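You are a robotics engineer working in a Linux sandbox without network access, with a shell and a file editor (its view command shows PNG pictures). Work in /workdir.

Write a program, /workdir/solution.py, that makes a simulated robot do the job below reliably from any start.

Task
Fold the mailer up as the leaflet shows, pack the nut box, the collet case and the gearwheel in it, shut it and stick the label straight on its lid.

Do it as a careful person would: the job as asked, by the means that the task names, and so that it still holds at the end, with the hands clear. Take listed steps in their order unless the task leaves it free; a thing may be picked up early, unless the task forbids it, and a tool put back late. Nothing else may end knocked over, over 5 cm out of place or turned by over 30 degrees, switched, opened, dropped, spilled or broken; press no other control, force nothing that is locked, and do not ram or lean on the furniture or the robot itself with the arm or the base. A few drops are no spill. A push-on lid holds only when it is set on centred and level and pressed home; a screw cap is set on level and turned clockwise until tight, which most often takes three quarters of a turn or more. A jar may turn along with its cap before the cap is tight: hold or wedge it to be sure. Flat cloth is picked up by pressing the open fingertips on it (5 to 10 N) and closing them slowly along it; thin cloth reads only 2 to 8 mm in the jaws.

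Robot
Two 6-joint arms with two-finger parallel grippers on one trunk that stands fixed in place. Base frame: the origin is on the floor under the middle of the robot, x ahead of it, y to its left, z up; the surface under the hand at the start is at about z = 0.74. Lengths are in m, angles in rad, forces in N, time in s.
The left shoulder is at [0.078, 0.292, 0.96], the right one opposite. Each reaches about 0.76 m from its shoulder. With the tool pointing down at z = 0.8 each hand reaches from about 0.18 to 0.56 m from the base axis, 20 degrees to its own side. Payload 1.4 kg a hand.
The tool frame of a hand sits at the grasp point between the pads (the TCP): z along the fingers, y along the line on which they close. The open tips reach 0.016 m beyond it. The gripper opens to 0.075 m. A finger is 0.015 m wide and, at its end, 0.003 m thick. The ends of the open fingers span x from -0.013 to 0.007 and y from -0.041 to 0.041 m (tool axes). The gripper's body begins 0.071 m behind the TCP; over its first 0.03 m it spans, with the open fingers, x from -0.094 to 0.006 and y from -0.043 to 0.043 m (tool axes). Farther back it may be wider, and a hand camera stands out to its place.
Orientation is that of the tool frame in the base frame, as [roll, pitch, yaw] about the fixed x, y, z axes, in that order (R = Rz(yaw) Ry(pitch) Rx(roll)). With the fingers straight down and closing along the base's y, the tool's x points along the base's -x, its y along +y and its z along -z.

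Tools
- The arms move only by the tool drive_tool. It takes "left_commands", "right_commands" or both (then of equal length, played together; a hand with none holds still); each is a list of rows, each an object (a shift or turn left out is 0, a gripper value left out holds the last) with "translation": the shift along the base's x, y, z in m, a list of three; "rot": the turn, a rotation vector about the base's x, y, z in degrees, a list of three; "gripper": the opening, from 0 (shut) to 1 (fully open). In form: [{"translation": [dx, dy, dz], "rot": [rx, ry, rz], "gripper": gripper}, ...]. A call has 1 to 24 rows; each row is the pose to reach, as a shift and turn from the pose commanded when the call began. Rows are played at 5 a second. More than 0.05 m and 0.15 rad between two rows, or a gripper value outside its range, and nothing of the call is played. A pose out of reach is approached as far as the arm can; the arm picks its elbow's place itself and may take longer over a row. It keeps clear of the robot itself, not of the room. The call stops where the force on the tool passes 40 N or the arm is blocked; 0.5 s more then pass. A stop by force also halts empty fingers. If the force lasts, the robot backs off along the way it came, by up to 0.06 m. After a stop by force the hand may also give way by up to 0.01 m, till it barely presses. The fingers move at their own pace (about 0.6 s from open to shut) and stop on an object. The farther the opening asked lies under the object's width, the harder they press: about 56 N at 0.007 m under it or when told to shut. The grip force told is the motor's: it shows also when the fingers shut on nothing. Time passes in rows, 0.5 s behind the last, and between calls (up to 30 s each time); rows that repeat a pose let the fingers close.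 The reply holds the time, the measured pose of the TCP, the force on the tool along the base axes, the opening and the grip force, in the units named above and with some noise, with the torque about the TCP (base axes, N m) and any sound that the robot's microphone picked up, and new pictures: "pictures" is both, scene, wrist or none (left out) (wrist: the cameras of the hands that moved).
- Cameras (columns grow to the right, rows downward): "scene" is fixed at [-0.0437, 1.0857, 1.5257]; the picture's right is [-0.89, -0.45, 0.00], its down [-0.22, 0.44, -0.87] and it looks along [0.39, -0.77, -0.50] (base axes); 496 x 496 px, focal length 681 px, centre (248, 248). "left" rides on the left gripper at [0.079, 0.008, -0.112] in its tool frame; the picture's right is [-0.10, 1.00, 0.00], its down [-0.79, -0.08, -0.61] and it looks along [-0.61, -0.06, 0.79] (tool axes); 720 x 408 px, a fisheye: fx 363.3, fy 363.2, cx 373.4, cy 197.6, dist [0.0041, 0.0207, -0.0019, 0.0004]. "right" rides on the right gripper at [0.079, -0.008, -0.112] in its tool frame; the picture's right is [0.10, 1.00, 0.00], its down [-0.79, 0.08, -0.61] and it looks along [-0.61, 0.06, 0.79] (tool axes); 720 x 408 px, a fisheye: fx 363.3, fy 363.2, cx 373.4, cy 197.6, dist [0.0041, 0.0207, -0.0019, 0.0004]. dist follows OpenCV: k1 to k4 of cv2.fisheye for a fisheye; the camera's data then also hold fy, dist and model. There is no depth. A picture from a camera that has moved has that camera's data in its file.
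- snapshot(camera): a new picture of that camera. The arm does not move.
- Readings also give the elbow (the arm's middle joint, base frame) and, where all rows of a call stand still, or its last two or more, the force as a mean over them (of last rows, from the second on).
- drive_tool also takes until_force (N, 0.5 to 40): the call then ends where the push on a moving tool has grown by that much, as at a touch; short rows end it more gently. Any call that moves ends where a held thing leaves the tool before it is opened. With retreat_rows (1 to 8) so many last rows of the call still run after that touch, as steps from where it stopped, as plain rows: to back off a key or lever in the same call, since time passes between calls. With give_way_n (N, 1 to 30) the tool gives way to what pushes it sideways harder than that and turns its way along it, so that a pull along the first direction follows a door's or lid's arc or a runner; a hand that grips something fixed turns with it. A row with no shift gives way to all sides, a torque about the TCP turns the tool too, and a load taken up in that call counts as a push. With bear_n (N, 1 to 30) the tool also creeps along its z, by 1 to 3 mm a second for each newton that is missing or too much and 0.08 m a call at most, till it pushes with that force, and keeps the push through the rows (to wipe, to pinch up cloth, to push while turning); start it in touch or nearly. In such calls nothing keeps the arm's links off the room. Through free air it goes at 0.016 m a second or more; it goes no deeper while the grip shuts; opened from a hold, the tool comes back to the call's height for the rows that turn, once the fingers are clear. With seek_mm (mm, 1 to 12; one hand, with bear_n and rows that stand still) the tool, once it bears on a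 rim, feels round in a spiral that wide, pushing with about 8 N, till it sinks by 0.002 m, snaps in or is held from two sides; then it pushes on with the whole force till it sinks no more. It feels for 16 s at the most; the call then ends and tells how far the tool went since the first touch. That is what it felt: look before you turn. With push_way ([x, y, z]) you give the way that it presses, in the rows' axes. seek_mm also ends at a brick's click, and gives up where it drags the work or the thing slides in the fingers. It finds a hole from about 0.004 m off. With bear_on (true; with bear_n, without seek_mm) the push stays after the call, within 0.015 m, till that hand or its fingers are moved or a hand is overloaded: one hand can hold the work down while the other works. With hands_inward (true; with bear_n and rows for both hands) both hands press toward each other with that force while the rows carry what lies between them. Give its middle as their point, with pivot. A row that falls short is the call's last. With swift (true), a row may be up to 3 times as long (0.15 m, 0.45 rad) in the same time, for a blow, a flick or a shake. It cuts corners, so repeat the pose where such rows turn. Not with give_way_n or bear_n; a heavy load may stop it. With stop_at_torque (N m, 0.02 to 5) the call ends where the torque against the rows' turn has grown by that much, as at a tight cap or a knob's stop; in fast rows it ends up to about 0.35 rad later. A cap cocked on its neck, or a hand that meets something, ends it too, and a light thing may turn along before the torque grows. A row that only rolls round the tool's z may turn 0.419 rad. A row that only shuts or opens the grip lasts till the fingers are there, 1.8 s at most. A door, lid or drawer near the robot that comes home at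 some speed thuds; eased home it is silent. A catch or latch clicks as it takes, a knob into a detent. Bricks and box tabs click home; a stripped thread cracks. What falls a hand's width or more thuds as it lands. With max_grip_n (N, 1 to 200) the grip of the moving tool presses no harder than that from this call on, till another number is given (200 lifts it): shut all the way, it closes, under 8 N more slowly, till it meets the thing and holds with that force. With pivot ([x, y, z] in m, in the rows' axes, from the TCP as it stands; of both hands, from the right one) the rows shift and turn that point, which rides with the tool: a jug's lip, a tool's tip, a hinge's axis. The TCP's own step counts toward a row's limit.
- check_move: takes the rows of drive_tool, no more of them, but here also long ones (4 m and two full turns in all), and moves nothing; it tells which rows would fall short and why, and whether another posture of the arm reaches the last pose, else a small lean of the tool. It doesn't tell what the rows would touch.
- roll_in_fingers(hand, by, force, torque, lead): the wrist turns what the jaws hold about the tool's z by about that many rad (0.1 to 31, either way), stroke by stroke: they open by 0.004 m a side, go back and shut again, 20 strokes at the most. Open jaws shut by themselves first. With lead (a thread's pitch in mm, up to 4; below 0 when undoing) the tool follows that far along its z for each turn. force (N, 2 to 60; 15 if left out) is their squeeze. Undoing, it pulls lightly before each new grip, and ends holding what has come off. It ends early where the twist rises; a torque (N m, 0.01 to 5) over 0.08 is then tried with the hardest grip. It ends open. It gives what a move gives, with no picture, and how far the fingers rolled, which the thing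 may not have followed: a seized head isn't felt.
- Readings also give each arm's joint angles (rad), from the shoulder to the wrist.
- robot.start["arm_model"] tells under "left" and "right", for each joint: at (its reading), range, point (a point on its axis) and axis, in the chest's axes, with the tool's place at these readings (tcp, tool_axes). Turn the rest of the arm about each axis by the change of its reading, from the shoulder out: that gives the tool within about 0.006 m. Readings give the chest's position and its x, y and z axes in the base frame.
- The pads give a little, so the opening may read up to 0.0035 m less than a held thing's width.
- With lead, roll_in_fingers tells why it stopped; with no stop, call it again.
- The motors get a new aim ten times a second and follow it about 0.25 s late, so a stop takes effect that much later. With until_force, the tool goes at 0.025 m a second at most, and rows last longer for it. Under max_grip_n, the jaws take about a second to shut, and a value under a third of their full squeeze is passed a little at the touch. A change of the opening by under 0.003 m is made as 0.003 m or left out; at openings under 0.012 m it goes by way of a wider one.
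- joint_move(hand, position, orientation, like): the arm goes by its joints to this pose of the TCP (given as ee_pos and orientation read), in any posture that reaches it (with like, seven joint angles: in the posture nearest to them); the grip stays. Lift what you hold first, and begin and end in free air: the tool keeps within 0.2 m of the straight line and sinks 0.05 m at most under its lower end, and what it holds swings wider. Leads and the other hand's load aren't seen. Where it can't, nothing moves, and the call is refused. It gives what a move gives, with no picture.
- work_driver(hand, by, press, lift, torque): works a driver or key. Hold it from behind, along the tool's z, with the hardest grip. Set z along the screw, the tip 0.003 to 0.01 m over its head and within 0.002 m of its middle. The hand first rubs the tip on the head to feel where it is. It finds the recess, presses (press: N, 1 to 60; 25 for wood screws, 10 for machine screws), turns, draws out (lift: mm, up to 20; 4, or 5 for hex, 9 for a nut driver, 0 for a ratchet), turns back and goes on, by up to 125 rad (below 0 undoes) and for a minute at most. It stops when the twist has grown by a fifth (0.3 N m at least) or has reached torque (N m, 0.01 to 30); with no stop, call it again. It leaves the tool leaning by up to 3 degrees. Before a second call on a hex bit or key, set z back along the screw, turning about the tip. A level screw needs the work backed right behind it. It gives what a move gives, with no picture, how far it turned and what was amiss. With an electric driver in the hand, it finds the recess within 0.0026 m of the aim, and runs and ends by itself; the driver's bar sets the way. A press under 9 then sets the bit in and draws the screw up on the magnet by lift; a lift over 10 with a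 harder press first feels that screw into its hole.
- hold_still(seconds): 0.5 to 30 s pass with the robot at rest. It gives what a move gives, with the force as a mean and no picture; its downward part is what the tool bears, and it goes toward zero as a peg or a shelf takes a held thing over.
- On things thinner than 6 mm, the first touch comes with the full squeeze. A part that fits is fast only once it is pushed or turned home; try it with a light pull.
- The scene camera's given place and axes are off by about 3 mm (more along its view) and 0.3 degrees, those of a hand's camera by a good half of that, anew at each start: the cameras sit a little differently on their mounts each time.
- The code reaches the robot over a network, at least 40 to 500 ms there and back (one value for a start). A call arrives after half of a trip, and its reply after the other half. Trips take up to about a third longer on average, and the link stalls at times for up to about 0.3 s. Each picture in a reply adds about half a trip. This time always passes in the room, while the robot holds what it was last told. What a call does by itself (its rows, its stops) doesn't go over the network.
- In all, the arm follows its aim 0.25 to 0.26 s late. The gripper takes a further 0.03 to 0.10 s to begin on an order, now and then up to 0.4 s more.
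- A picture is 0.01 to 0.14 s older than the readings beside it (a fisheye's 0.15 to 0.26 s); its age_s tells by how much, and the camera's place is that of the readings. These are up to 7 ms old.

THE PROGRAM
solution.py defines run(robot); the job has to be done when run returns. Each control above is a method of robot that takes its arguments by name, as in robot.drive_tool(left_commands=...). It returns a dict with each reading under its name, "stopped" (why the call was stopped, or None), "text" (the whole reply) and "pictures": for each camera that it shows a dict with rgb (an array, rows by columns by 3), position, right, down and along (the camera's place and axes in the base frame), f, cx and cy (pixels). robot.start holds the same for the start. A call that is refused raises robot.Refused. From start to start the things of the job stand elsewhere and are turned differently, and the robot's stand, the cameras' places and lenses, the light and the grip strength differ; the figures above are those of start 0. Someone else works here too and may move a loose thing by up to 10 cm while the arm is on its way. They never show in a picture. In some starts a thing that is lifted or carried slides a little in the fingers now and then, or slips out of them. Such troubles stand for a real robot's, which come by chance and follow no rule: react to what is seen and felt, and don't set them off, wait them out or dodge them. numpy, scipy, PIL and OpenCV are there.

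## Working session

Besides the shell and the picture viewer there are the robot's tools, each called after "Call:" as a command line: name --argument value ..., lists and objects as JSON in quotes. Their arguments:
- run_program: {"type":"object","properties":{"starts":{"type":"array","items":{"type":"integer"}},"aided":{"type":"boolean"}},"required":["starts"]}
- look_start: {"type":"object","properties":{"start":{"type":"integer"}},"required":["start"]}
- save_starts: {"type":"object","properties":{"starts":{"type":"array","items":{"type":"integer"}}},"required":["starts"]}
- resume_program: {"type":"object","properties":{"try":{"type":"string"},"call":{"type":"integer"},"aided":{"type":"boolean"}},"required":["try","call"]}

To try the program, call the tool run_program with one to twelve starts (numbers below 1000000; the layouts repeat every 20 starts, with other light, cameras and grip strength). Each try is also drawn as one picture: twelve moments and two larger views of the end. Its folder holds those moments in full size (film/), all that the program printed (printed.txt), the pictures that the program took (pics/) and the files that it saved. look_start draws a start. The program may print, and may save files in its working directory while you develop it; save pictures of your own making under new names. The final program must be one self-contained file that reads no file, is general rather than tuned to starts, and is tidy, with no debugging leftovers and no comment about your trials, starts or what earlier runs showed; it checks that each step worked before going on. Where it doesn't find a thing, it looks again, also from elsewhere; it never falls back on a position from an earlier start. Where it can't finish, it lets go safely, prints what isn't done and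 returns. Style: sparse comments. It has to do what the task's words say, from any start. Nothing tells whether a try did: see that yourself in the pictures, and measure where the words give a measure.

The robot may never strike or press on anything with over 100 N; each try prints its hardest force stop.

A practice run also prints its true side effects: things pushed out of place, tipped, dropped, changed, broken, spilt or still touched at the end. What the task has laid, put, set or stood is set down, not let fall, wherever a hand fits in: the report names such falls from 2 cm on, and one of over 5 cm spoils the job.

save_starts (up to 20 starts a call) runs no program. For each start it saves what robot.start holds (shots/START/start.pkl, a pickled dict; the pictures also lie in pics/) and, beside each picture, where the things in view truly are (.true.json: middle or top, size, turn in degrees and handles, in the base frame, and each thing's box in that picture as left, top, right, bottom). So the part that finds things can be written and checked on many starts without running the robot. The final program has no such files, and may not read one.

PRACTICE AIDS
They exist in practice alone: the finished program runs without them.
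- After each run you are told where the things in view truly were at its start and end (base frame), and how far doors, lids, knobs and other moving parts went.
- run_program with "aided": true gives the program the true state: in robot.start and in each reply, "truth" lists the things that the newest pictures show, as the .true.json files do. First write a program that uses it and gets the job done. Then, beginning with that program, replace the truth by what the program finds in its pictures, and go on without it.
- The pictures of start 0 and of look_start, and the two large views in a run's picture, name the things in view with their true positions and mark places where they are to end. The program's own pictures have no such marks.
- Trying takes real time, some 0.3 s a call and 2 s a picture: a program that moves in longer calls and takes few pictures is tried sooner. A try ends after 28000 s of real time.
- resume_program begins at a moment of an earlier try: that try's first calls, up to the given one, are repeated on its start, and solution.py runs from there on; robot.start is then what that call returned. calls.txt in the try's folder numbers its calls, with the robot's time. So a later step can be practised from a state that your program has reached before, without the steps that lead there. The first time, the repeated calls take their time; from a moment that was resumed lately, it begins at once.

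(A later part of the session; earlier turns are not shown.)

```bash
cd /workdir/sol; wc -l *.py; cat p1.py
```

```text
    96 dry.py
     7 dv.py
   405 p1.py
   435 p2.py
   292 p3.py
   690 p4.py
    81 rec.py
     8 s1.py
     9 sc.py
    10 t0.py
    31 t1.py
    16 t10.py
    21 t11.py
     7 t12.py
    17 t13.py
    13 t14.py
    10 t15.py
    40 t2.py
    48 t3.py
    47 t4.py
    14 t5.py
    13 t6.py
    20 t7.py
    11 t8.py
     6 t9.py
    46 tv.py
    24 x1.py
  2417 total
"""Fold the mailer, pack it, shut it and label it.

Lengths are in mm, forces in N, joint angles in rad and all other angles in degrees.
The mailer's frame lies under the middle of its base: x toward the lid, y to the left, z up.
"""
import math
import re
from functools import partial

import cv2
import numpy as np
from scipy.spatial.distance import cdist
from scipy.spatial.transform import Rotation

TABLE = 740.0
UP = np.array([0.0, 0.0, 1.0])
DOWN = np.diag([-1.0, 1.0, -1.0])


class Trouble(Exception):
    """A step did not go as planned."""


# ---------------------------------------------------------------- geometry

def sin(a):
    return math.sin(math.radians(a))


def cos(a):
    return math.cos(math.radians(a))


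def rotv(v):
    return cv2.Rodrigues(np.array(v, float))[0]


def logr(R):
    return Rotation.from_matrix(R).as_rotvec()


def rx(a):
    return rotv([math.radians(a), 0, 0])


def ry(a):
    return rotv([0, math.radians(a), 0])


def rz(a):
    return rotv([0, 0, math.radians(a)])


def pose(p=(0, 0, 0), R=np.eye(3)):
    T = np.eye(4)
    T[:3, :3], T[:3, 3] = R, p
    return T


def inv(T):
    return pose(-T[:3, :3].T @ T[:3, 3], T[:3, :3].T)


def apply(T, P):
    return np.asarray(P, float) @ T[:3, :3].T + T[:3, 3]


def heading(T):
    return math.degrees(math.atan2(T[1, 0], T[0, 0]))


def on_table(x, y, yaw=0):
    return pose([x, y, TABLE], rz(yaw))


def gap(A, B):
    """Distance and angle between two poses."""
    return np.linalg.norm(B[:3, 3] - A[:3, 3]), math.degrees(np.linalg.norm(logr(B[:3, :3] @ A[:3, :3].T)))


def between(A, B, u):
    return pose(A[:3, 3] + (B[:3, 3] - A[:3, 3]) * u, rotv(logr(B[:3, :3] @ A[:3, :3].T) * u) @ A[:3, :3])


def row_count(A, B, step, turn):
    d, a = gap(A, B)
    return max(1, math.ceil(max(d / step, a / turn) - 1e-6))


def back(T, d, up=0):
    """The tool pose T drawn back along the fingers and raised."""
    return pose(up * UP - d * T[:3, 2]) @ T


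def pitched(yaw, pitch, roll=0):
    return rz(yaw) @ ry(-pitch) @ rx(roll) @ DOWN


def leaning(side, yaw, toward, lean):
    """Fingers that lean toward an azimuth; both azimuths count inward for the given side."""
    return rotv(math.radians(lean) * np.array([sin(-side * toward), -cos(toward), 0])) @ rz(-side * yaw) @ DOWN


# ---------------------------------------------------------------- the blank

CARD = 3.0


def cut_blank():
    """Each panel as (parent, point on its hinge, hinge axis, outline)."""
    def mirrored(half):
        return half + [(x, -y) for x, y in half[::-1] if y]

    notch = [(-116.5 + 10 * cos(a), 10 * sin(a)) for a in (0, 30, 60, 90)]
    panels = {
        'base': (None, (0, 0), (1, 0), mirrored([(-51.5, 83.2), (51.5, 83.2)])),
        'front': ('base', (-51.5, 0), (-1, 0), mirrored(notch + [(-116.5, 80), (-51.5, 80)])),
        'back': ('base', (51.5, 0), (1, 0), mirrored([(51.5, 80), (116.5, 80)])),
        'lid': ('back', (116.5, 0), (1, 0), mirrored([(116.5, 72.5), (215.5, 72.5)])),
        'flap': ('lid', (215.5, 0), (1, 0), mirrored([(215.5, 68), (258, 68), (266, 65), (272, 59), (275, 50)]))}
    ear = [(54.5, 80), (54.5, 125), (57, 128), (99, 128), (112, 105), (114.5, 80)]
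    inner = [(-49, 155.1), (-46.5, 218.1), (-9, 218.1), (-9, 221), (9, 221), (9, 218.1), (46.5, 218.1), (49, 155.1)]
    wing = [(118.5, 72.5), (121, 83), (128, 97), (141, 113), (157, 125), (165, 128), (190, 128), (209, 72.5)]
    for n, s in (('left ', 1), ('right ', -1)):
        for name, parent, y, outline in (
                ('front ear', 'front', 80, [(-x, y) for x, y in ear]), ('back ear', 'back', 80, ear),
                ('outer', 'base', 83.2, [(-53, 83.2), (-53, 148.3), (53, 148.3), (53, 83.2)]),
                ('top', n + 'outer', 148.3, [(-49, 148.3), (-49, 155.1), (49, 155.1), (49, 148.3)]),
                ('inner', n + 'top', 155.1, inner), ('wing', 'lid', 72.5, wing)):
            panels[n + name] = (parent, (0, s * y), (0, s), [(x, s * y) for x, y in outline])
    return {name: (parent, np.r_[hinge, CARD / 2], np.array([d[1], -d[0], 0.0]), np.array(outline, np.float32))
            for name, (parent, hinge, d, outline) in panels.items()}


PANELS = cut_blank()
HINGES = list(PANELS)[1:]


def unfold(frame, folds):
    """The frame of each panel, to be applied to its coordinates on the flat blank."""
    T = {'base': frame}
    for name in HINGES:
        parent, hinge, axis, _ = PANELS[name]
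        R = rotv(axis * math.radians(folds.get(name, 0)))
        T[name] = T[parent] @ pose(hinge - R @ hinge, R)
    return T


# ---------------------------------------------------------------- arms

JOINTS = [0, 1, 3, 4, 5, 6]
STIFFNESS = 1e3 * np.array([80, 80, 80, 10, 10, 10.0])
# How far off each arm may be: joint zeros, joint gains, shoulder shift and tilt, camera shift and turn.
ARM_DOUBT = np.r_[0.015, 0.02, 0.02, 0.035, 0.035, 0.045, [0.008] * 6, 2, 2, 2, 0.008, 0.018, 1.8, 1.8, 4, [0.003] * 3]
TIP = np.array([-3.0, 0, 16])
FINGER = np.array([(-3, 2, 12, 5), (0, 3, 0, 5), (-16, 3, 0, 5)] + [(x, 5, -20, 6) for x in (-2, -19, -36)]
                  + [(x, 8, -38, 8) for x in (-4, -32, -60)] + [(x, 15, -53, 14) for x in (-8, -46, -84)], float)
PALM = np.array([(x, y, -71, 15) for x in (-81, -55, -30, -5) for y in (-31, 0, 31)]
                + [(-44, 0, z, 36) for z in (-115, -155)] + [(-44, 0, z, 50) for z in (-205, -265)]
                + [(15, 0, -126, 13), (42, 0, -126, 13), (83, 0, -119, 27)], float)


def hand_parts(opening):
    """Spheres (x, y, z, radius) in the tool frame: two fingers and the rest of the hand."""
    return [(FINGER + [0, opening / 2, 0, 0]) * [1, s, 1, 1] for s in (1, -1)] + [PALM]


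class Arm:
    """The kinematics of one arm, its errors, its readings and what it was last told."""

    def __init__(self, name, start):
        model, chest = start['arm_model'][name], np.array(start['chest position'])
        self.name, self.side = name, 1 if name == 'left' else -1
        self.q0, self.limits = np.array(model['at'])[JOINTS], np.array(model['range'])[JOINTS]
        self.points = 1e3 * (np.array(model['point'])[JOINTS] + chest)
        self.axes = np.array(model['axis'])[JOINTS]
        self.axes /= np.linalg.norm(self.axes, axis=1)[:, None]
        self.cross = np.cross(np.eye(3), self.axes[:, None])
        self.tool = pose(1e3 * (model['tcp'] + chest), Rotation.from_matrix(np.transpose(model['tool_axes'])).as_matrix())
        self.errors = np.zeros(len(ARM_DOUBT))
        self.contact = TIP
        self.cast = np.full(3, 4.7)
        self.read(start)
        self.forget()
        self.in_step = True

    def read(self, reply):
        get = lambda key: reply[f'{self.name}_{key}']
        self.q = np.array(get('joint angles'))[JOINTS]
        self.reading = pose(1e3 * np.array(get('ee_pos')), Rotation.from_euler('xyz', get('orientation')).as_matrix())
        self.opening, self.grip = 1e3 * get('opening'), get('gripper_force')

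    def forget(self):
        """After a stop the arm stands where it is, and its aim is not exactly known."""
        self.command, self.goal, self.force, self.torque = self.reading, self.pose(), np.zeros(3), np.zeros(3)
        self.in_step = False

    def chain(self, q):
        """Joint points, joint axes and tool pose, for one posture or many."""
        a = (np.asarray(q) - self.q0)[..., None, None]
        T = np.zeros(a.shape[:-2] + (4, 4))
        T[..., :3, :3] = np.eye(3) + np.sin(a) * self.cross + (1 - np.cos(a)) * (self.cross @ self.cross)
        T[..., :3, 3] = self.points - (T[..., :3, :3] @ self.points[..., None])[..., 0]
        T[..., 3, 3] = 1
        for i in range(1, 6):
            T[..., i, :, :] = T[..., i - 1, :, :] @ T[..., i, :, :]
        R = T[..., :3, :3]
        return ((R @ self.points[..., None])[..., 0] + T[..., :3, 3], (R @ self.axes[..., None])[..., 0],
                T[..., 5, :, :] @ self.tool)

    def fk(self, q):
        return self.chain(q)[2]

    def jacobian(self, q):
        points, axes, T = self.chain(q)
        return T, np.vstack([np.cross(axes, T[:3, 3] - points).T, axes.T])

    def ik(self, G, q, rounds=40):
        """The posture for pose G and by how much it misses."""
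        for _ in range(rounds):
            T, J = self.jacobian(q)
            miss = np.r_[G[:3, 3] - T[:3, 3], 200 * cv2.Rodrigues(G[:3, :3] @ T[:3, :3].T)[0].ravel()]
            if np.linalg.norm(miss) < 0.01:
                break
            J[3:] *= 200
            dq = np.linalg.solve(J.T @ J + 10 * np.eye(6), J.T @ miss)
            q = np.clip(q + dq / max(1, np.abs(dq).max() / 0.4), *self.limits.T)
        return q, np.linalg.norm(miss)

    def posture(self, G):
        return min((self.ik(G, q) for q in (self.q, self.q0)), key=lambda found: round(found[1]))

    def offsets(self, q):
        return self.errors[:6] + self.errors[6:12] * (q - self.q0)

    def shoulder(self):
        R = rotv([*self.errors[15:17], 0])
        return pose(self.errors[12:15] + self.points[0] - R @ self.points[0], R)

    def corrected(self, q, reading):
        return self.shoulder() @ self.fk(q + self.offsets(q)) @ inv(self.fk(q)) @ reading

    def pose(self):
        return self.corrected(self.q, self.reading)

    def lag(self):
        return apply(self.goal, self.contact) - apply(self.pose(), self.contact)

    def command_for(self, G, q, force):
        """The pose to ask for, so that the soft arm truly is at G while it pushes with this force."""
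        G = inv(self.shoulder()) @ G
        q, miss = self.ik(G, q)
        if miss > 8:
            raise Trouble(f'a pose is out of reach of the {self.name} hand')
        T, J = self.jacobian(q)
        bend = J.T @ np.r_[force, np.cross(T[:3, :3] @ self.contact, force) + self.torque] / STIFFNESS
        return self.fk(q - self.offsets(q) + bend) @ inv(T) @ G, q

    def spheres(self, Q, opening):
        """Centres and radii of spheres that fill the hand and the forearm, for each posture."""
        points, _, T = self.chain(Q)
        hand = np.vstack(hand_parts(opening))
        centres = hand[:, :3] @ T[:, :3, :3].transpose(0, 2, 1) + T[:, None, :3, 3]
        u = np.array([0, 0.3, 0.6, 0.9])[:, None]
        return (np.concatenate([centres, points[:, 3:4] * (1 - u) + points[:, 2:3] * u], 1),
                np.r_[hand[:, 3], [48] * len(u)])


def block(frame, low, high, margin):
    low, high = np.array(low, float), np.array(high, float)
    return frame @ pose((low + high) / 2), (high - low) / 2, margin


class Body:
    """Plays paths of true tool poses, with forces, on the two arms."""

    def __init__(self, robot):
        self.robot = robot
        self.left, self.right = self.arms = Arm('left', robot.start), Arm('right', robot.start)
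        self.left.other, self.right.other = self.right, self.left
        self.clicks = 0

    def call(self, tool, **arguments):
        reply = getattr(self.robot, tool)(**arguments)
        if 'left_ee_pos' in reply:
            for arm in self.arms:
                arm.read(reply)
        self.clicks += bool(re.search(r'heard.*click', reply['text']))
        return reply

    def wait(self, seconds):
        self.call('hold_still', seconds=seconds)

    def move(self, plans, step=30, turn=7, hold=0, **options):
        """Each plan is (poses, force, opening); force and opening are one value or a list with one for each pose.

        A single force is reached gradually, at the end of the move.
        """
        ways = {arm: [arm.goal] + plan[0] for arm, plan in plans.items()}
        marks = []
        for i in range(len(next(iter(ways.values()))) - 1):
            n = max(row_count(way[i], way[i + 1], step, turn) for way in ways.values())
            marks += [(i, k / n) for k in range(1, n + 1)]
        marks += marks[-1:] * hold
        rows, last = [], {arm: arm.command for arm in plans}
        q, start = {arm: arm.q for arm in plans}, {arm: arm.force for arm in plans}
        for k, (i, u) in enumerate(marks):
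            row = {}
            for arm, (_, force, opening) in plans.items():
                listed = lambda v: v[min(max(i - 1, 0), len(v) - 1)] * (1 - u) + v[min(i, len(v) - 1)] * u
                if np.ndim(force) == 2:
                    arm.force = listed(force)
                elif force is not None:
                    arm.force = start[arm] + (force - start[arm]) * (k + 1) / len(marks)
                arm.goal = between(ways[arm][i], ways[arm][i + 1], u)
                command, q[arm] = arm.command_for(arm.goal, q[arm], arm.force)
                row[arm] = command, listed(opening) if np.ndim(opening) else opening
            rows += self.rows_to(last, row, 45, 8)
            last = {arm: row[arm][0] for arm in plans}
        self.play(rows, options)

    @staticmethod
    def rows_to(poses, row, step, turn):
        n = max(row_count(poses[arm], row[arm][0], step, turn) for arm in row)
        return [{arm: (between(poses[arm], T, k / n), opening) for arm, (T, opening) in row.items()}
                for k in range(1, n + 1)]

    def play(self, rows, options, tries=4):
        while rows:
            commands = {}
            for arm in rows[0]:
                commands[arm.name + '_commands'] = listed = []
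                for T, opening in (row[arm] for row in rows[:24]):
                    listed.append({'translation': ((T[:3, 3] - arm.command[:3, 3]) / 1e3).tolist(),
                                   'rot': np.degrees(logr(T[:3, :3] @ arm.command[:3, :3].T)).tolist()})
                    if opening is not None:
                        listed[-1]['gripper'] = float(np.clip(opening / 75, 0, 1))
                arm.command = T
            reply = self.call('drive_tool', **commands, **options)
            why = reply['stopped'] or ''
            if 'left the tool' in why and tries:
                idle = {arm: (arm.command, None) for arm in self.arms}
                rows = [{**idle, **row} for row in rows[int(re.findall(r'\d+', why)[0]) - 1:]]
                for arm in self.arms:
                    arm.command, arm.in_step = arm.reading, False
                rows[:1] = self.rows_to({arm: arm.command for arm in self.arms}, rows[0], 20, 4)
                tries -= 1
                continue
            short = re.search(r'^(left|right) hand.*', reply['text'], re.M)
            if why or short:
                for arm in self.arms:
                    arm.forget()
                raise Trouble(why or short[0])
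            rows = rows[24:]

    def get_in_step(self, arm):
        """In free air, make the robot's aim exactly the one that is kept here."""
        if not arm.in_step:
            like = np.zeros(7)
            like[JOINTS] = arm.q
            self.call('joint_move', hand=arm.name, position=(arm.command[:3, 3] / 1e3).tolist(), like=like.tolist(),
                      orientation=Rotation.from_matrix(arm.command[:3, :3]).as_euler('xyz').tolist())
            arm.in_step = True

    def intrusion(self, arm, Q, opening, blocks):
        """How far the arm reaches into the margins round the blocks and the other arm, for each posture."""
        centres, radii = arm.spheres(np.atleast_2d(Q), opening)
        frames, half, margin = map(np.array, zip(*blocks))
        P = centres.reshape(-1, 3)
        out = np.abs((P - frames[:, None, :3, 3]) @ frames[:, :3, :3]) - half[:, None]
        distance = np.sqrt((np.maximum(out, 0) ** 2).sum(2)) + np.minimum(out.max(2), 0) - margin[:, None]
        others, sizes = arm.other.spheres([arm.other.q + arm.other.offsets(arm.other.q)], arm.other.opening)
        nearest = np.minimum(distance.min(0), (cdist(P, others[0]) - sizes - 20).min(1))
        return (radii - nearest.reshape(len(centres), -1)).max(1)

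    def route(self, arm, G, opening, blocks):
        """Postures that lead to pose G and keep clear of things."""
        first = arm.ik(arm.goal, arm.q)[0]
        last, miss = arm.posture(G)
        if miss > 8:
            raise Trouble(f'a pose is out of reach of the {arm.name} hand')
        at_start, at_end = self.intrusion(arm, [first, last], opening, blocks)

        def judge(vias):
            stops = [first, *vias, last]
            Q = np.vstack([np.linspace(a, b, 2 + int(np.abs(b - a) @ [16, 16, 14, 10, 8, 5]))[:-1]
                           for a, b in zip(stops, stops[1:])] + [last])
            run = np.r_[0, np.cumsum(np.linalg.norm(np.diff(Q, axis=0) * [400, 400, 350, 250, 200, 120], axis=1))]
            allowed = np.maximum(0, np.maximum(at_start - run / 4, at_end - (run[-1] - run) / 4))
            excess = np.maximum(0, self.intrusion(arm, Q, opening, blocks) - allowed)
            excess += 300 * np.maximum(0, min(0.5, first[2], last[2]) - Q[:, 2])  # a straight elbow misreads forces
            return (excess ** 2).sum() + run[-1] / 30, excess.max(), vias, Q

        best = judge(np.linspace(first, last, 4)[1:3])
        if best[1] > 2:
            backs = (0, 0), (50, 20), (20, 80), (70, 130)
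            outs, ins = ([arm.ik(back(T, *b), q, 15)[0] for b in backs] for T, q in ((arm.goal, first), (G, last)))
            best = min([best] + [judge(np.array([a, b])) for a in outs for b in ins], key=lambda found: found[0])
        random = np.random.default_rng(0)
        for k in range(250):
            if best[1] < 3:
                break
            shift = random.normal(size=(2, 6)) * (random.random((2, 6)) < 0.5) * (0.08, 0.3)[k % 2]
            best = min(best, judge(np.clip(best[2] + shift, *arm.limits.T)), key=lambda found: found[0])
        return list(arm.fk(best[3][1:-1])) + [G], best[1]
```

```bash
cd /workdir/sol; cat p2.py
```

```text
# ---------------------------------------------------------------- pictures

TABLE_TINT = np.array([-0.43, 0, -0.19])


def small_move(v):
    return pose(v[:3], rotv(v[3:]))


def twist(axis, point):
    return np.r_[np.cross(point, axis), axis]


def twists_of(T):
    """Shifts along and turns about the axes of a frame."""
    return [np.r_[a, 0, 0, 0] for a in T[:3, :3].T] + [twist(a, T[:3, 3]) for a in T[:3, :3].T]


def sample(image, uv):
    uv = uv.astype(np.float32)
    return cv2.remap(image, uv[..., 0], uv[..., 1], cv2.INTER_LINEAR)


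def climb(score, start, steps, halvings):
    """Pattern search for the best score."""
    x, steps = np.array(start, float), np.array(steps, float)
    best = score(x)
    for _ in range(halvings + 1):
        for _ in range(8):
            before = best
            for i in np.flatnonzero(steps):
                for sign in (1, -1):
                    trial = x.copy()
                    trial[i] += sign * steps[i]
                    value = score(trial)
                    if value > best:
                        x, best = trial, value
                        break
            if best == before:
                break
        steps /= 2
    return x, best


class View:
    """A picture from a hand camera, with its colour cast taken out and the hands masked."""

    def __init__(self, arm, picture):
        self.arm, self.q, self.reading, self.opening = arm, arm.q, arm.reading, arm.opening
        self.focal, self.centre = np.array([picture['f'], picture['fy']]), np.array([picture['cx'], picture['cy']])
        self.lens = np.r_[picture['dist'][::-1], 1]
        axes = Rotation.from_matrix(np.transpose([picture['right'], picture['down'], picture['along']])).as_matrix()
        self.mount = inv(arm.reading) @ pose(1e3 * np.array(picture['position']), axes)
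        self.slip = np.zeros(6)
        self.place()
        log = np.log(cv2.GaussianBlur(picture['rgb'].astype(np.float32), (0, 0), 0.8) + 4)
        tint = (log - log[..., 1:2])[::4, ::4]
        table = (np.abs(tint - TABLE_TINT).max(2) < 0.17) & (log[::4, ::4, 1] > 3.9)
        if table.sum() > 300:
            arm.cast = np.median(tint[table], 0) - TABLE_TINT + np.percentile(log[::4, ::4, 1][table], 70)
        log -= np.float32(arm.cast)
        self.light, self.red, self.blue = log.mean(2), log[..., 0] - log[..., 1], log[..., 2] - log[..., 1]
        self.card = np.clip(np.minimum((self.red - self.blue - 0.17) / 0.15, (self.red + 0.13) / 0.12), -1, 1)
        solid = lambda mask, size: cv2.morphologyEx(np.uint8(mask), cv2.MORPH_OPEN, np.ones((size, size))) > 0
        self.free = np.float32(~solid((self.light < -0.55) & (np.abs(self.red) < 0.16) & (np.abs(self.blue) < 0.2), 5))
        for hand, margin in ((arm, 1.5), (arm.other, 6)):
            self.mask_hand(hand, margin)
        red, blue = cv2.blur(self.red, (5, 5)), cv2.blur(self.blue, (5, 5))
        brown = (self.card > -0.5) & ((red < np.interp(self.light, [-1, -0.5], [0, 0.04])) | (blue > -0.8 * red))
        self.clear = self.free * ~solid(brown, 7)
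        card = self.card * self.clear - 0.5 * (self.free - self.clear)
        self.coarse = cv2.resize(card, None, fx=1 / 3, fy=1 / 3, interpolation=cv2.INTER_AREA)

    def place(self):
        self.camera = (self.arm.corrected(self.q, self.reading) @ self.mount
                       @ small_move(self.arm.errors[17:]) @ small_move(self.slip))

    def mask_hand(self, hand, margin):
        corners = np.vstack([np.eye(3), -np.eye(3)]) @ self.camera[:3, :3].T
        for part in hand_parts(hand.opening):
            part = part[:12] if hand is self.arm else part[:14]
            P = (apply(hand.pose(), part[:, :3])[:, None] + (part[:, 3, None, None] + margin) * corners).reshape(-1, 3)
            P = P[apply(inv(self.camera), P)[:, 2] > 10]
            if len(P) > 2:
                cv2.fillConvexPoly(self.free, cv2.convexHull(np.int32(self.project(P))), 0)

    def project(self, P):
        Y = (P - self.camera[:3, 3]) @ self.camera[:3, :3]
        r = np.hypot(Y[..., 0], Y[..., 1]) + 1e-9
        t = np.minimum(np.arctan2(r, Y[..., 2]), 1.6)
        return self.centre + self.focal * Y[..., :2] * (t * np.polyval(self.lens, t * t) / r)[..., None]

    def rays(self, uv):
        xy = (uv - self.centre) / self.focal
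        t = r = np.linalg.norm(xy, axis=-1, keepdims=True) + 1e-9
        for _ in range(5):
            t = r / np.polyval(self.lens, t * t)
        return np.concatenate([np.sin(t) * xy / r, np.cos(t)], -1) @ self.camera[:3, :3].T

    def at_height(self, uv, z):
        rays = self.rays(uv)
        return self.camera[:3, 3] + rays * (z - self.camera[2, 3]) / np.minimum(rays[..., 2:], -1e-3)

    def across(self, P, along, outward):
        """For points on edges: their pixels, the edges' normals there, and how twists shift the edges."""
        uv = self.project(P)
        J = np.stack([self.project(P + 0.01 * e) - uv for e in np.eye(3)], 2) / 0.01
        n = np.einsum('nij,nj->ni', J, along)[:, ::-1] * [1, -1]
        n /= np.linalg.norm(n, axis=1, keepdims=True) + 1e-9
        g = np.einsum('ni,nij->nj', n, J)
        sign = np.where((g * outward).sum(1, keepdims=True) < 0, -1, 1)
        return uv, n * sign, np.c_[g, np.cross(P, g)] * sign

    def profiles(self, image, uv, normals, reach):
        return sample(image, uv[:, None] + np.arange(-reach - 3, reach + 3.1, 0.5)[:, None] * normals[:, None])


def strongest(steps, reach):
    """Where along each profile the step is largest, near ones preferred; also its size and index."""
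    places = np.arange(-reach, reach + 0.1, 0.5)
    k = (steps * (1 - 0.4 * (places / reach) ** 2)).argmax(1)
    size = steps[np.arange(len(k)), k]
    weight = np.maximum(steps - 0.6 * size[:, None], 0) * (np.abs(places - places[k, None]) < 2.1) + 1e-9
    return (weight * places).sum(1) / weight.sum(1), size, k


def falls(profiles):
    return (profiles[:, 2:-10] + profiles[:, 4:-8] - profiles[:, 8:-4] - profiles[:, 10:-2]) / 2


# ---------------------------------------------------------------- following the mailer

def edge_samples():
    found = []
    for index, (*_, outline) in enumerate(PANELS.values()):
        turning = np.sign(cv2.contourArea(outline, True))
        for a, b in zip(outline, np.roll(outline, -1, 0)):
            length = np.linalg.norm(b - a)
            t = (b - a) / length
            for u in np.linspace(3, length - 3, int(length / 5.5)) if length > 11 else ():
                found.append([index, *(a + u * t), CARD / 2, *t, 0, turning * t[1], -turning * t[0], 0])
    found = np.array(found)
    return found[:, 0].astype(int), found[:, 1:4], found[:, 4:7], found[:, 7:]


def panel_map():
    image = np.full((600, 600), -1, np.int16)
    for index, (*_, outline) in enumerate(PANELS.values()):
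        cv2.fillPoly(image, [np.int32((outline[:, ::-1] + 300) * 8)], index, shift=3)
    return image


def carries(hinge, name):
    return name is not None and (name == hinge or carries(hinge, PANELS[name][0]))


EDGE_PANEL, EDGE_POINT, EDGE_ALONG, EDGE_OUT = edge_samples()
PANEL_MAP = panel_map()
CARRIED = np.array([[True] * 3 + [carries(hinge, name) for hinge in HINGES] for name in PANELS])
OUTLINES = [np.vstack([np.linspace([*a, CARD / 2], [*b, CARD / 2], 1 + int(np.linalg.norm(b - a) / 30), False)
                       for a, b in zip(outline, np.roll(outline, -1, 0))]) for *_, outline in PANELS.values()]
SLIP_DOUBT = np.r_[[0.7] * 3, [0.002] * 3]
# The outline of a finger's end as its camera sees it: point, direction and outward side.
FINGER_EDGES = np.array([(x, 0.2, 16, 1, 0, 0, 0, -1, 0) for x in (1, -1, -3, -5)]
                        + [(4, 6.87 - 0.185 * z, z, 0, -0.18, 1, 0, 1, 0) for z in (14, 12, 10, 8)]
                        + [(4, y, 18.3, 0, 1, 0, 0, 0, 1) for y in (1.8, 2.1, 2.4)])


def first_hit(T, origin, rays):
    """Distance to and index of the first panel on each ray."""
    o = np.einsum('kji,kj->ki', T[:, :3, :3], origin - T[:, :3, 3])
    d = rays @ T[:, :3, :3]
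    t = (CARD / 2 - o[:, None, 2]) / (d[..., 2] + 1e-12)
    cell = np.clip(o[:, None, :2] + t[..., None] * d[..., :2] + 300.5, 0, 599).astype(int)
    t[(PANEL_MAP[cell[..., 0], cell[..., 1]] != np.arange(len(T))[:, None]) | (t < 0)] = np.inf
    return t.min(0), t.argmin(0)


class Tracker:
    """A Kalman filter over the mailer's place, its folds and the errors of both arms."""
    SHAPE = 3 + len(HINGES)

    def __init__(self, arms):
        self.doubt = np.diag(np.r_[300, 300, 90, [0.3] * len(HINGES), ARM_DOUBT, ARM_DOUBT] ** 2)
        self.state = np.zeros(len(self.doubt))
        self.slots = dict(zip(arms, np.arange(self.SHAPE, len(self.state)).reshape(2, -1)))
        for arm, slots in self.slots.items():
            arm.errors = self.state[slots[0]:slots[-1] + 1]

    @property
    def frame(self):
        return on_table(*self.state[:3])

    @property
    def folds(self):
        return dict(zip(HINGES, self.state[3:].tolist()))

    def reset(self, index, value, doubt):
        self.state[index] = value
        self.doubt[index] = self.doubt[:, index] = 0
        self.doubt[index, index] = doubt ** 2

    def expect(self, hinge, angle, doubt):
        self.reset(3 + HINGES.index(hinge), angle, doubt)

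    def doubt_of(self, hinge):
        return np.diag(self.doubt)[3 + HINGES.index(hinge)] ** 0.5

    def expect_at(self, frame, mm, degrees):
        for index, (value, doubt) in enumerate(((frame[0, 3], mm), (frame[1, 3], mm), (heading(frame), degrees))):
            self.reset(index, value, doubt)

    def unsettle(self, mm, degrees, folds):
        drift = np.r_[mm, mm, degrees, [folds] * len(HINGES), np.tile(np.r_[[0.001] * 6, [0] * 17], 2)]
        self.doubt += np.diag(drift ** 2)

    @staticmethod
    def panels(shape):
        return np.array(list(unfold(on_table(*shape[:3]), dict(zip(HINGES, shape[3:]))).values()))

    def cover(self, views, shape):
        """How well the mailer in this shape covers what looks like card."""
        P = np.vstack([apply(T, outline) for T, outline in zip(self.panels(shape), OUTLINES)])
        total, ends = 0, np.cumsum([len(outline) for outline in OUTLINES])[:-1]
        for view in views:
            image = np.zeros(view.coarse.shape, np.uint8)
            for polygon in np.split(np.int32((view.project(P) - 1) / 3 * 16), ends):
                cv2.fillPoly(image, [polygon], 1, shift=4)
            total += view.coarse[image > 0].sum()
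        return total

    def search(self, views, wide):
        """A rough shape from the covered area alone."""
        prior, doubt = self.state[:self.SHAPE].copy(), np.sqrt(np.diag(self.doubt))[:self.SHAPE]
        doubt[:3] = np.maximum(doubt[:3], [60, 60, 20] if wide else 0)
        score = lambda shape: self.cover(views, shape) - 6 * np.log1p(((shape - prior) / doubt) ** 2 / 2).sum()
        shape, loose = prior.copy(), 3 + np.flatnonzero(doubt[3:] > 6)
        place = np.r_[np.minimum(doubt[:3], [32, 32, 8]), np.zeros(len(HINGES))]
        for _ in range(2):
            if doubt[0] > 2:
                shape = climb(score, shape, place, 1 + int(math.log2(place[0] / 2)))[0]
            for i in loose:
                trials = np.tile(shape, (25, 1))
                trials[:, i] = np.clip(prior[i] + np.linspace(-3, 3, 25) * doubt[i], -8, 150)
                shape = max([shape, *trials], key=score)
        return shape

    def measure(self, view, reach):
        """Offsets of the seen edges from the expected ones, their weights, and how the state moves them."""
        T, eye = self.panels(self.state[:self.SHAPE]), view.camera[:3, 3]
        R = T[EDGE_PANEL, :3, :3]
        P, along, out = (np.einsum('nij,nj->ni', R, v) for v in (EDGE_POINT, EDGE_ALONG, EDGE_OUT))
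        P += T[EDGE_PANEL, :3, 3]
        distance = np.linalg.norm(P - eye, axis=1)
        sight = (P - eye) / distance[:, None]
        facing, side = (R[:, :, 2] * sight).sum(1), (out * sight).sum(1)
        uv, n, _ = view.across(P, along, out)
        seen = (sample(view.clear, uv[None])[0] > 0.99) & (first_hit(T, eye, sight)[0] > distance - 6)
        rim = P - (np.sign(facing) * np.clip(side / 0.05, -1, 1))[:, None] * R[:, :, 2] * CARD / 2
        behind, which = first_hit(T, eye, view.rays(view.project(rim) + 3 * n))
        outer = np.isinf(behind)
        seen &= outer | (behind > distance + 8) | (np.abs((T[which, :3, 2] * R[:, :, 2]).sum(1)) < 0.8)
        seen &= np.abs((along * sight).sum(1)) < 0.95
        if not seen.any():
            return np.zeros(0), np.zeros(0), np.zeros((0, len(self.state) + 6)), np.zeros(0, bool)
        outer = outer[seen]
        uv, n, rows = view.across(np.where(outer[:, None], rim[seen], P[seen]), along[seen], out[seen])

        card, clear = (view.profiles(image, uv, n, reach) for image in (view.card, view.clear))
        usable = np.minimum(clear[:, :-12], clear[:, 12:]) > 0.99
        offset, size, _ = strongest(falls(card) * usable, reach)
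        contrast = np.abs(falls(view.profiles(view.light, uv, n, reach)))
        inner_offset, inner_size, _ = strongest(contrast * usable * (np.minimum(card[:, :-12], card[:, 12:]) > 0), reach)
        offset = np.where(outer, offset, inner_offset)
        weight = np.where(outer, size > 0.8, 0.25 * (inner_size > 0.15))

        shape = [np.r_[1, 0, 0, 0, 0, 0], np.r_[0, 1, 0, 0, 0, 0], twist(UP, T[0, :3, 3]) * math.radians(1)]
        shape += [twist(F[:3, :3] @ PANELS[name][2], apply(F, PANELS[name][1])) * math.radians(1)
                  for name, F in zip(HINGES, T[1:])]
        arm = view.arm
        points, axes, _ = arm.chain(view.q + arm.offsets(view.q))
        joints = np.c_[np.cross(points, axes), axes]
        errors = np.vstack([joints, joints * (view.q - arm.q0)[:, None], twists_of(pose(arm.points[0]))[:5],
                            twists_of(view.camera)])
        J = np.zeros((len(uv), len(self.state) + 6))
        J[:, :self.SHAPE] = rows @ np.transpose(shape) * CARRIED[EDGE_PANEL[seen]]
        J[:, self.slots[arm]] = -rows @ errors.T
        J[:, -6:] = -rows @ errors[-6:].T
        return offset, weight, J, outer & usable[:, usable.shape[1] // 2]

    def refine(self, views, shape):
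        """Fit edges, beginning from a rough shape. Returns the share of the outline that fits and the new doubt."""
        n = len(self.state)
        prior = np.r_[self.state, np.zeros(6 * len(views))]
        known = np.diag(np.r_[np.zeros(n), np.tile(SLIP_DOUBT ** -2, len(views))])
        known[:n, :n] = np.linalg.inv(self.doubt)
        x = np.r_[shape, self.state[self.SHAPE:], np.concatenate([view.slip for view in views])]
        for reach in (14, 10, 7, 5, 4, 3):
            self.adopt(views, x)
            offset, weight, parts, outer = zip(*(self.measure(view, reach) for view in views))
            J = np.vstack([np.c_[part[:, :n], np.kron(np.eye(len(views))[i], part[:, n:])] for i, part in enumerate(parts)])
            offset, weight, outer = map(np.concatenate, (offset, weight, outer))
            step = np.zeros(len(x))
            for _ in range(4):
                w = weight / (1 + ((offset - J @ step) / (0.3 * reach)) ** 2) ** 2 / (0.5 * reach) ** 2
                H = known + J.T @ (J * w[:, None])
                step = np.linalg.solve(H, J.T @ (w * offset) + known @ (prior - x))
            x = x + step
        self.adopt(views, x)
        good = (weight > 0) & (np.abs(offset - J @ step) < 2)
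        return (good & outer).sum() / (outer.sum() + 10), np.linalg.inv(H)[:n, :n]

    def adopt(self, views, x):
        self.state[:] = x[:len(self.state)]
        for view, slip in zip(views, x[len(self.state):].reshape(-1, 6)):
            view.slip = slip
            view.place()

    def observe(self, views):
        """Update the state from pictures; False if the mailer cannot be made out in them."""
        before, doubt, slips = self.state.copy(), self.doubt.copy(), [view.slip for view in views]
        for wide in (False, True):
            shape = self.search(views, wide)
            if wide:
                self.unsettle(60, 20, 4)
            self.fit, fitted = self.refine(views, shape)
            if self.fit > 0.6:
                self.doubt = fitted
                return True
            self.doubt = doubt.copy()
            self.adopt(views, np.concatenate([before, *slips]))
        return False

    def find_flat(self, view):
        """The place of the flat blank in a picture from an arm that is not calibrated yet."""
        v, u = np.nonzero(cv2.erode(view.coarse, np.ones((7, 7))) > 0.5)
        P = view.at_height(3.0 * np.c_[u, v], TABLE)
        P = P[(np.abs(P[:, 0] - 450) < 300) & (np.abs(P[:, 1]) < 500)]
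        if len(P) < 200:
            return None
        score = lambda place: self.cover([view], np.r_[place, [0] * len(HINGES)])
        starts = [np.r_[np.median(P[:, :2], 0) - 50 * rz(yaw)[:2, 0], yaw] for yaw in range(-60, 61, 30)]
        return on_table(*max((climb(score, start, [32, 32, 8], 3) for start in starts), key=lambda found: found[1])[0])

    def observe_flat(self, view):
        found = self.find_flat(view)
        if found is None:
            return False
        if self.doubt[0, 0] > 100 ** 2:
            self.expect_at(found, 99, 30)
        shift = inv(view.camera) @ self.frame @ inv(found) @ view.camera
        view.slip = np.r_[shift[:3, 3], logr(shift[:3, :3])]
        view.place()
        return self.observe([view])

    def check_mount(self, view):
        """The open fingertips show how the camera truly sits on the hand."""
        edges = np.vstack([(FINGER_EDGES + np.eye(9)[1] * view.opening / 2) * np.tile([1, s, 1], 3) for s in (1, -1)])
        slots = self.slots[view.arm][17:]
        mount, known = self.state[slots].copy(), np.linalg.inv(self.doubt[np.ix_(slots, slots)])
        for reach in (9, 6, 4, 3):
            view.camera = view.mount @ small_move(mount)
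            uv, n, rows = view.across(edges[:, :3], edges[:, 3:6], edges[:, 6:])
            light = view.profiles(np.exp(view.light), uv, n, reach)
            offset, size, _ = strongest(-falls(light) * (light[:, :-12] < 0.65), reach)
            J = -rows @ np.transpose(twists_of(view.camera))
            w = (size > 0.12) / (1 + (offset / reach * 2) ** 2) / 0.8 ** 2
            H = known + J.T @ (J * w[:, None])
            mount += np.linalg.solve(H, J.T @ (w * offset) + known @ (self.state[slots] - mount))
        self.state[slots], self.doubt[np.ix_(slots, slots)] = mount, np.linalg.inv(H)
        view.place()


# ---------------------------------------------------------------- loose things

def prism(outline, *heights):
    return np.array([(x, y, z) for x, y in outline for z in heights])


def rectangle(length, width):
    return [(a * length / 2, b * width / 2) for a in (-1, 0, 1) for b in (-1, 0, 1)]


SHAPES = {'gearwheel': prism([(19 * cos(a), 19 * sin(a)) for a in range(0, 360, 20)], 8, 12),
          'nut box': prism(rectangle(56, 36), 0, 17), 'collet case': prism(rectangle(59, 37), 0, 10),
          'label': prism(rectangle(85, 60), 0)}
ITEMS = list(SHAPES)[:3]


def colour_of(view, name):
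    """How much each pixel looks like this thing, from -1 to 1; print and small parts are closed over."""
    if name == 'nut box':
        like = (view.blue - view.red - 0.65) / 0.3
    elif name == 'collet case':
        like = np.minimum(view.red + 0.15, cv2.dilate(view.red + view.blue, np.ones((11, 11))) - 0.15) / 0.1
    elif name == 'gearwheel':
        like = np.minimum(np.minimum(view.light + 0.1, view.red + 0.2) / 0.1, (0.4 - view.red + view.blue) / 0.06)
    else:
        like = np.minimum((view.light - 0.15) / 0.15, (0.14 - np.maximum(np.abs(view.red), -view.blue)) / 0.05)
    disc = cv2.getStructuringElement(cv2.MORPH_ELLIPSE, (17, 17))
    return cv2.morphologyEx(np.clip(cv2.medianBlur(like, 3), -1, 1), cv2.MORPH_CLOSE, disc)


def fill(view, like, P):
    """The summed likeness within the outline of these points, and the outline's area."""
    hull = cv2.convexHull(np.float32(view.project(P)))[:, 0]
    low, high = np.int32(hull.min(0)) - 1, np.int32(hull.max(0)) + 3
    low, high = np.maximum(low, 0), np.minimum(high, like.shape[::-1])
    if (high <= low).any():
        return 0, 1
    mask = np.zeros(4 * (high - low)[::-1], np.uint8)
    cv2.fillConvexPoly(mask, np.int32((hull - low + 0.375) * 64), 255, shift=4)
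    mask = cv2.resize(mask, tuple(high - low), interpolation=cv2.INTER_AREA)
    return (mask * like[low[1]:high[1], low[0]:high[0]]).sum() / 255, cv2.contourArea(hull)


def find_thing(view, name, height, where):
    """The pose of a thing that lies at this height and at a point that `where` accepts, or None."""
    like, shape = colour_of(view, name) * view.free, SHAPES[name]
    posed = lambda p: pose([p[0], p[1], height], rz(p[2]))
    score = lambda p: fill(view, like, apply(posed(p), shape))[0]
    _, _, stats, centres = cv2.connectedComponentsWithStats(np.uint8(like > 0))
    best, found = 0.6, None
    for area, centre in zip(stats[1:, 4], view.at_height(centres[1:], height + shape[:, 2].mean())):
        if area < 80 or not where(centre) or not 0.4 < area / fill(view, like, apply(posed(centre), shape))[1] < 1.8:
            continue
        starts = [np.r_[centre[:2], yaw] for yaw in (range(-60, 91, 30) if name != 'gearwheel' else [0])]
        place, inside = climb(score, max(starts, key=score), [4, 4, 8 * (name != 'gearwheel')], 4)
        size = fill(view, like, apply(posed(place), shape))[1]
        spill = fill(view, np.maximum(like, 0), apply(posed(place), 1.5 * shape))[0] - inside
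        if (inside - 0.5 * spill) / size > best:
            best, found = (inside - 0.5 * spill) / size, posed(place)
    return found
```

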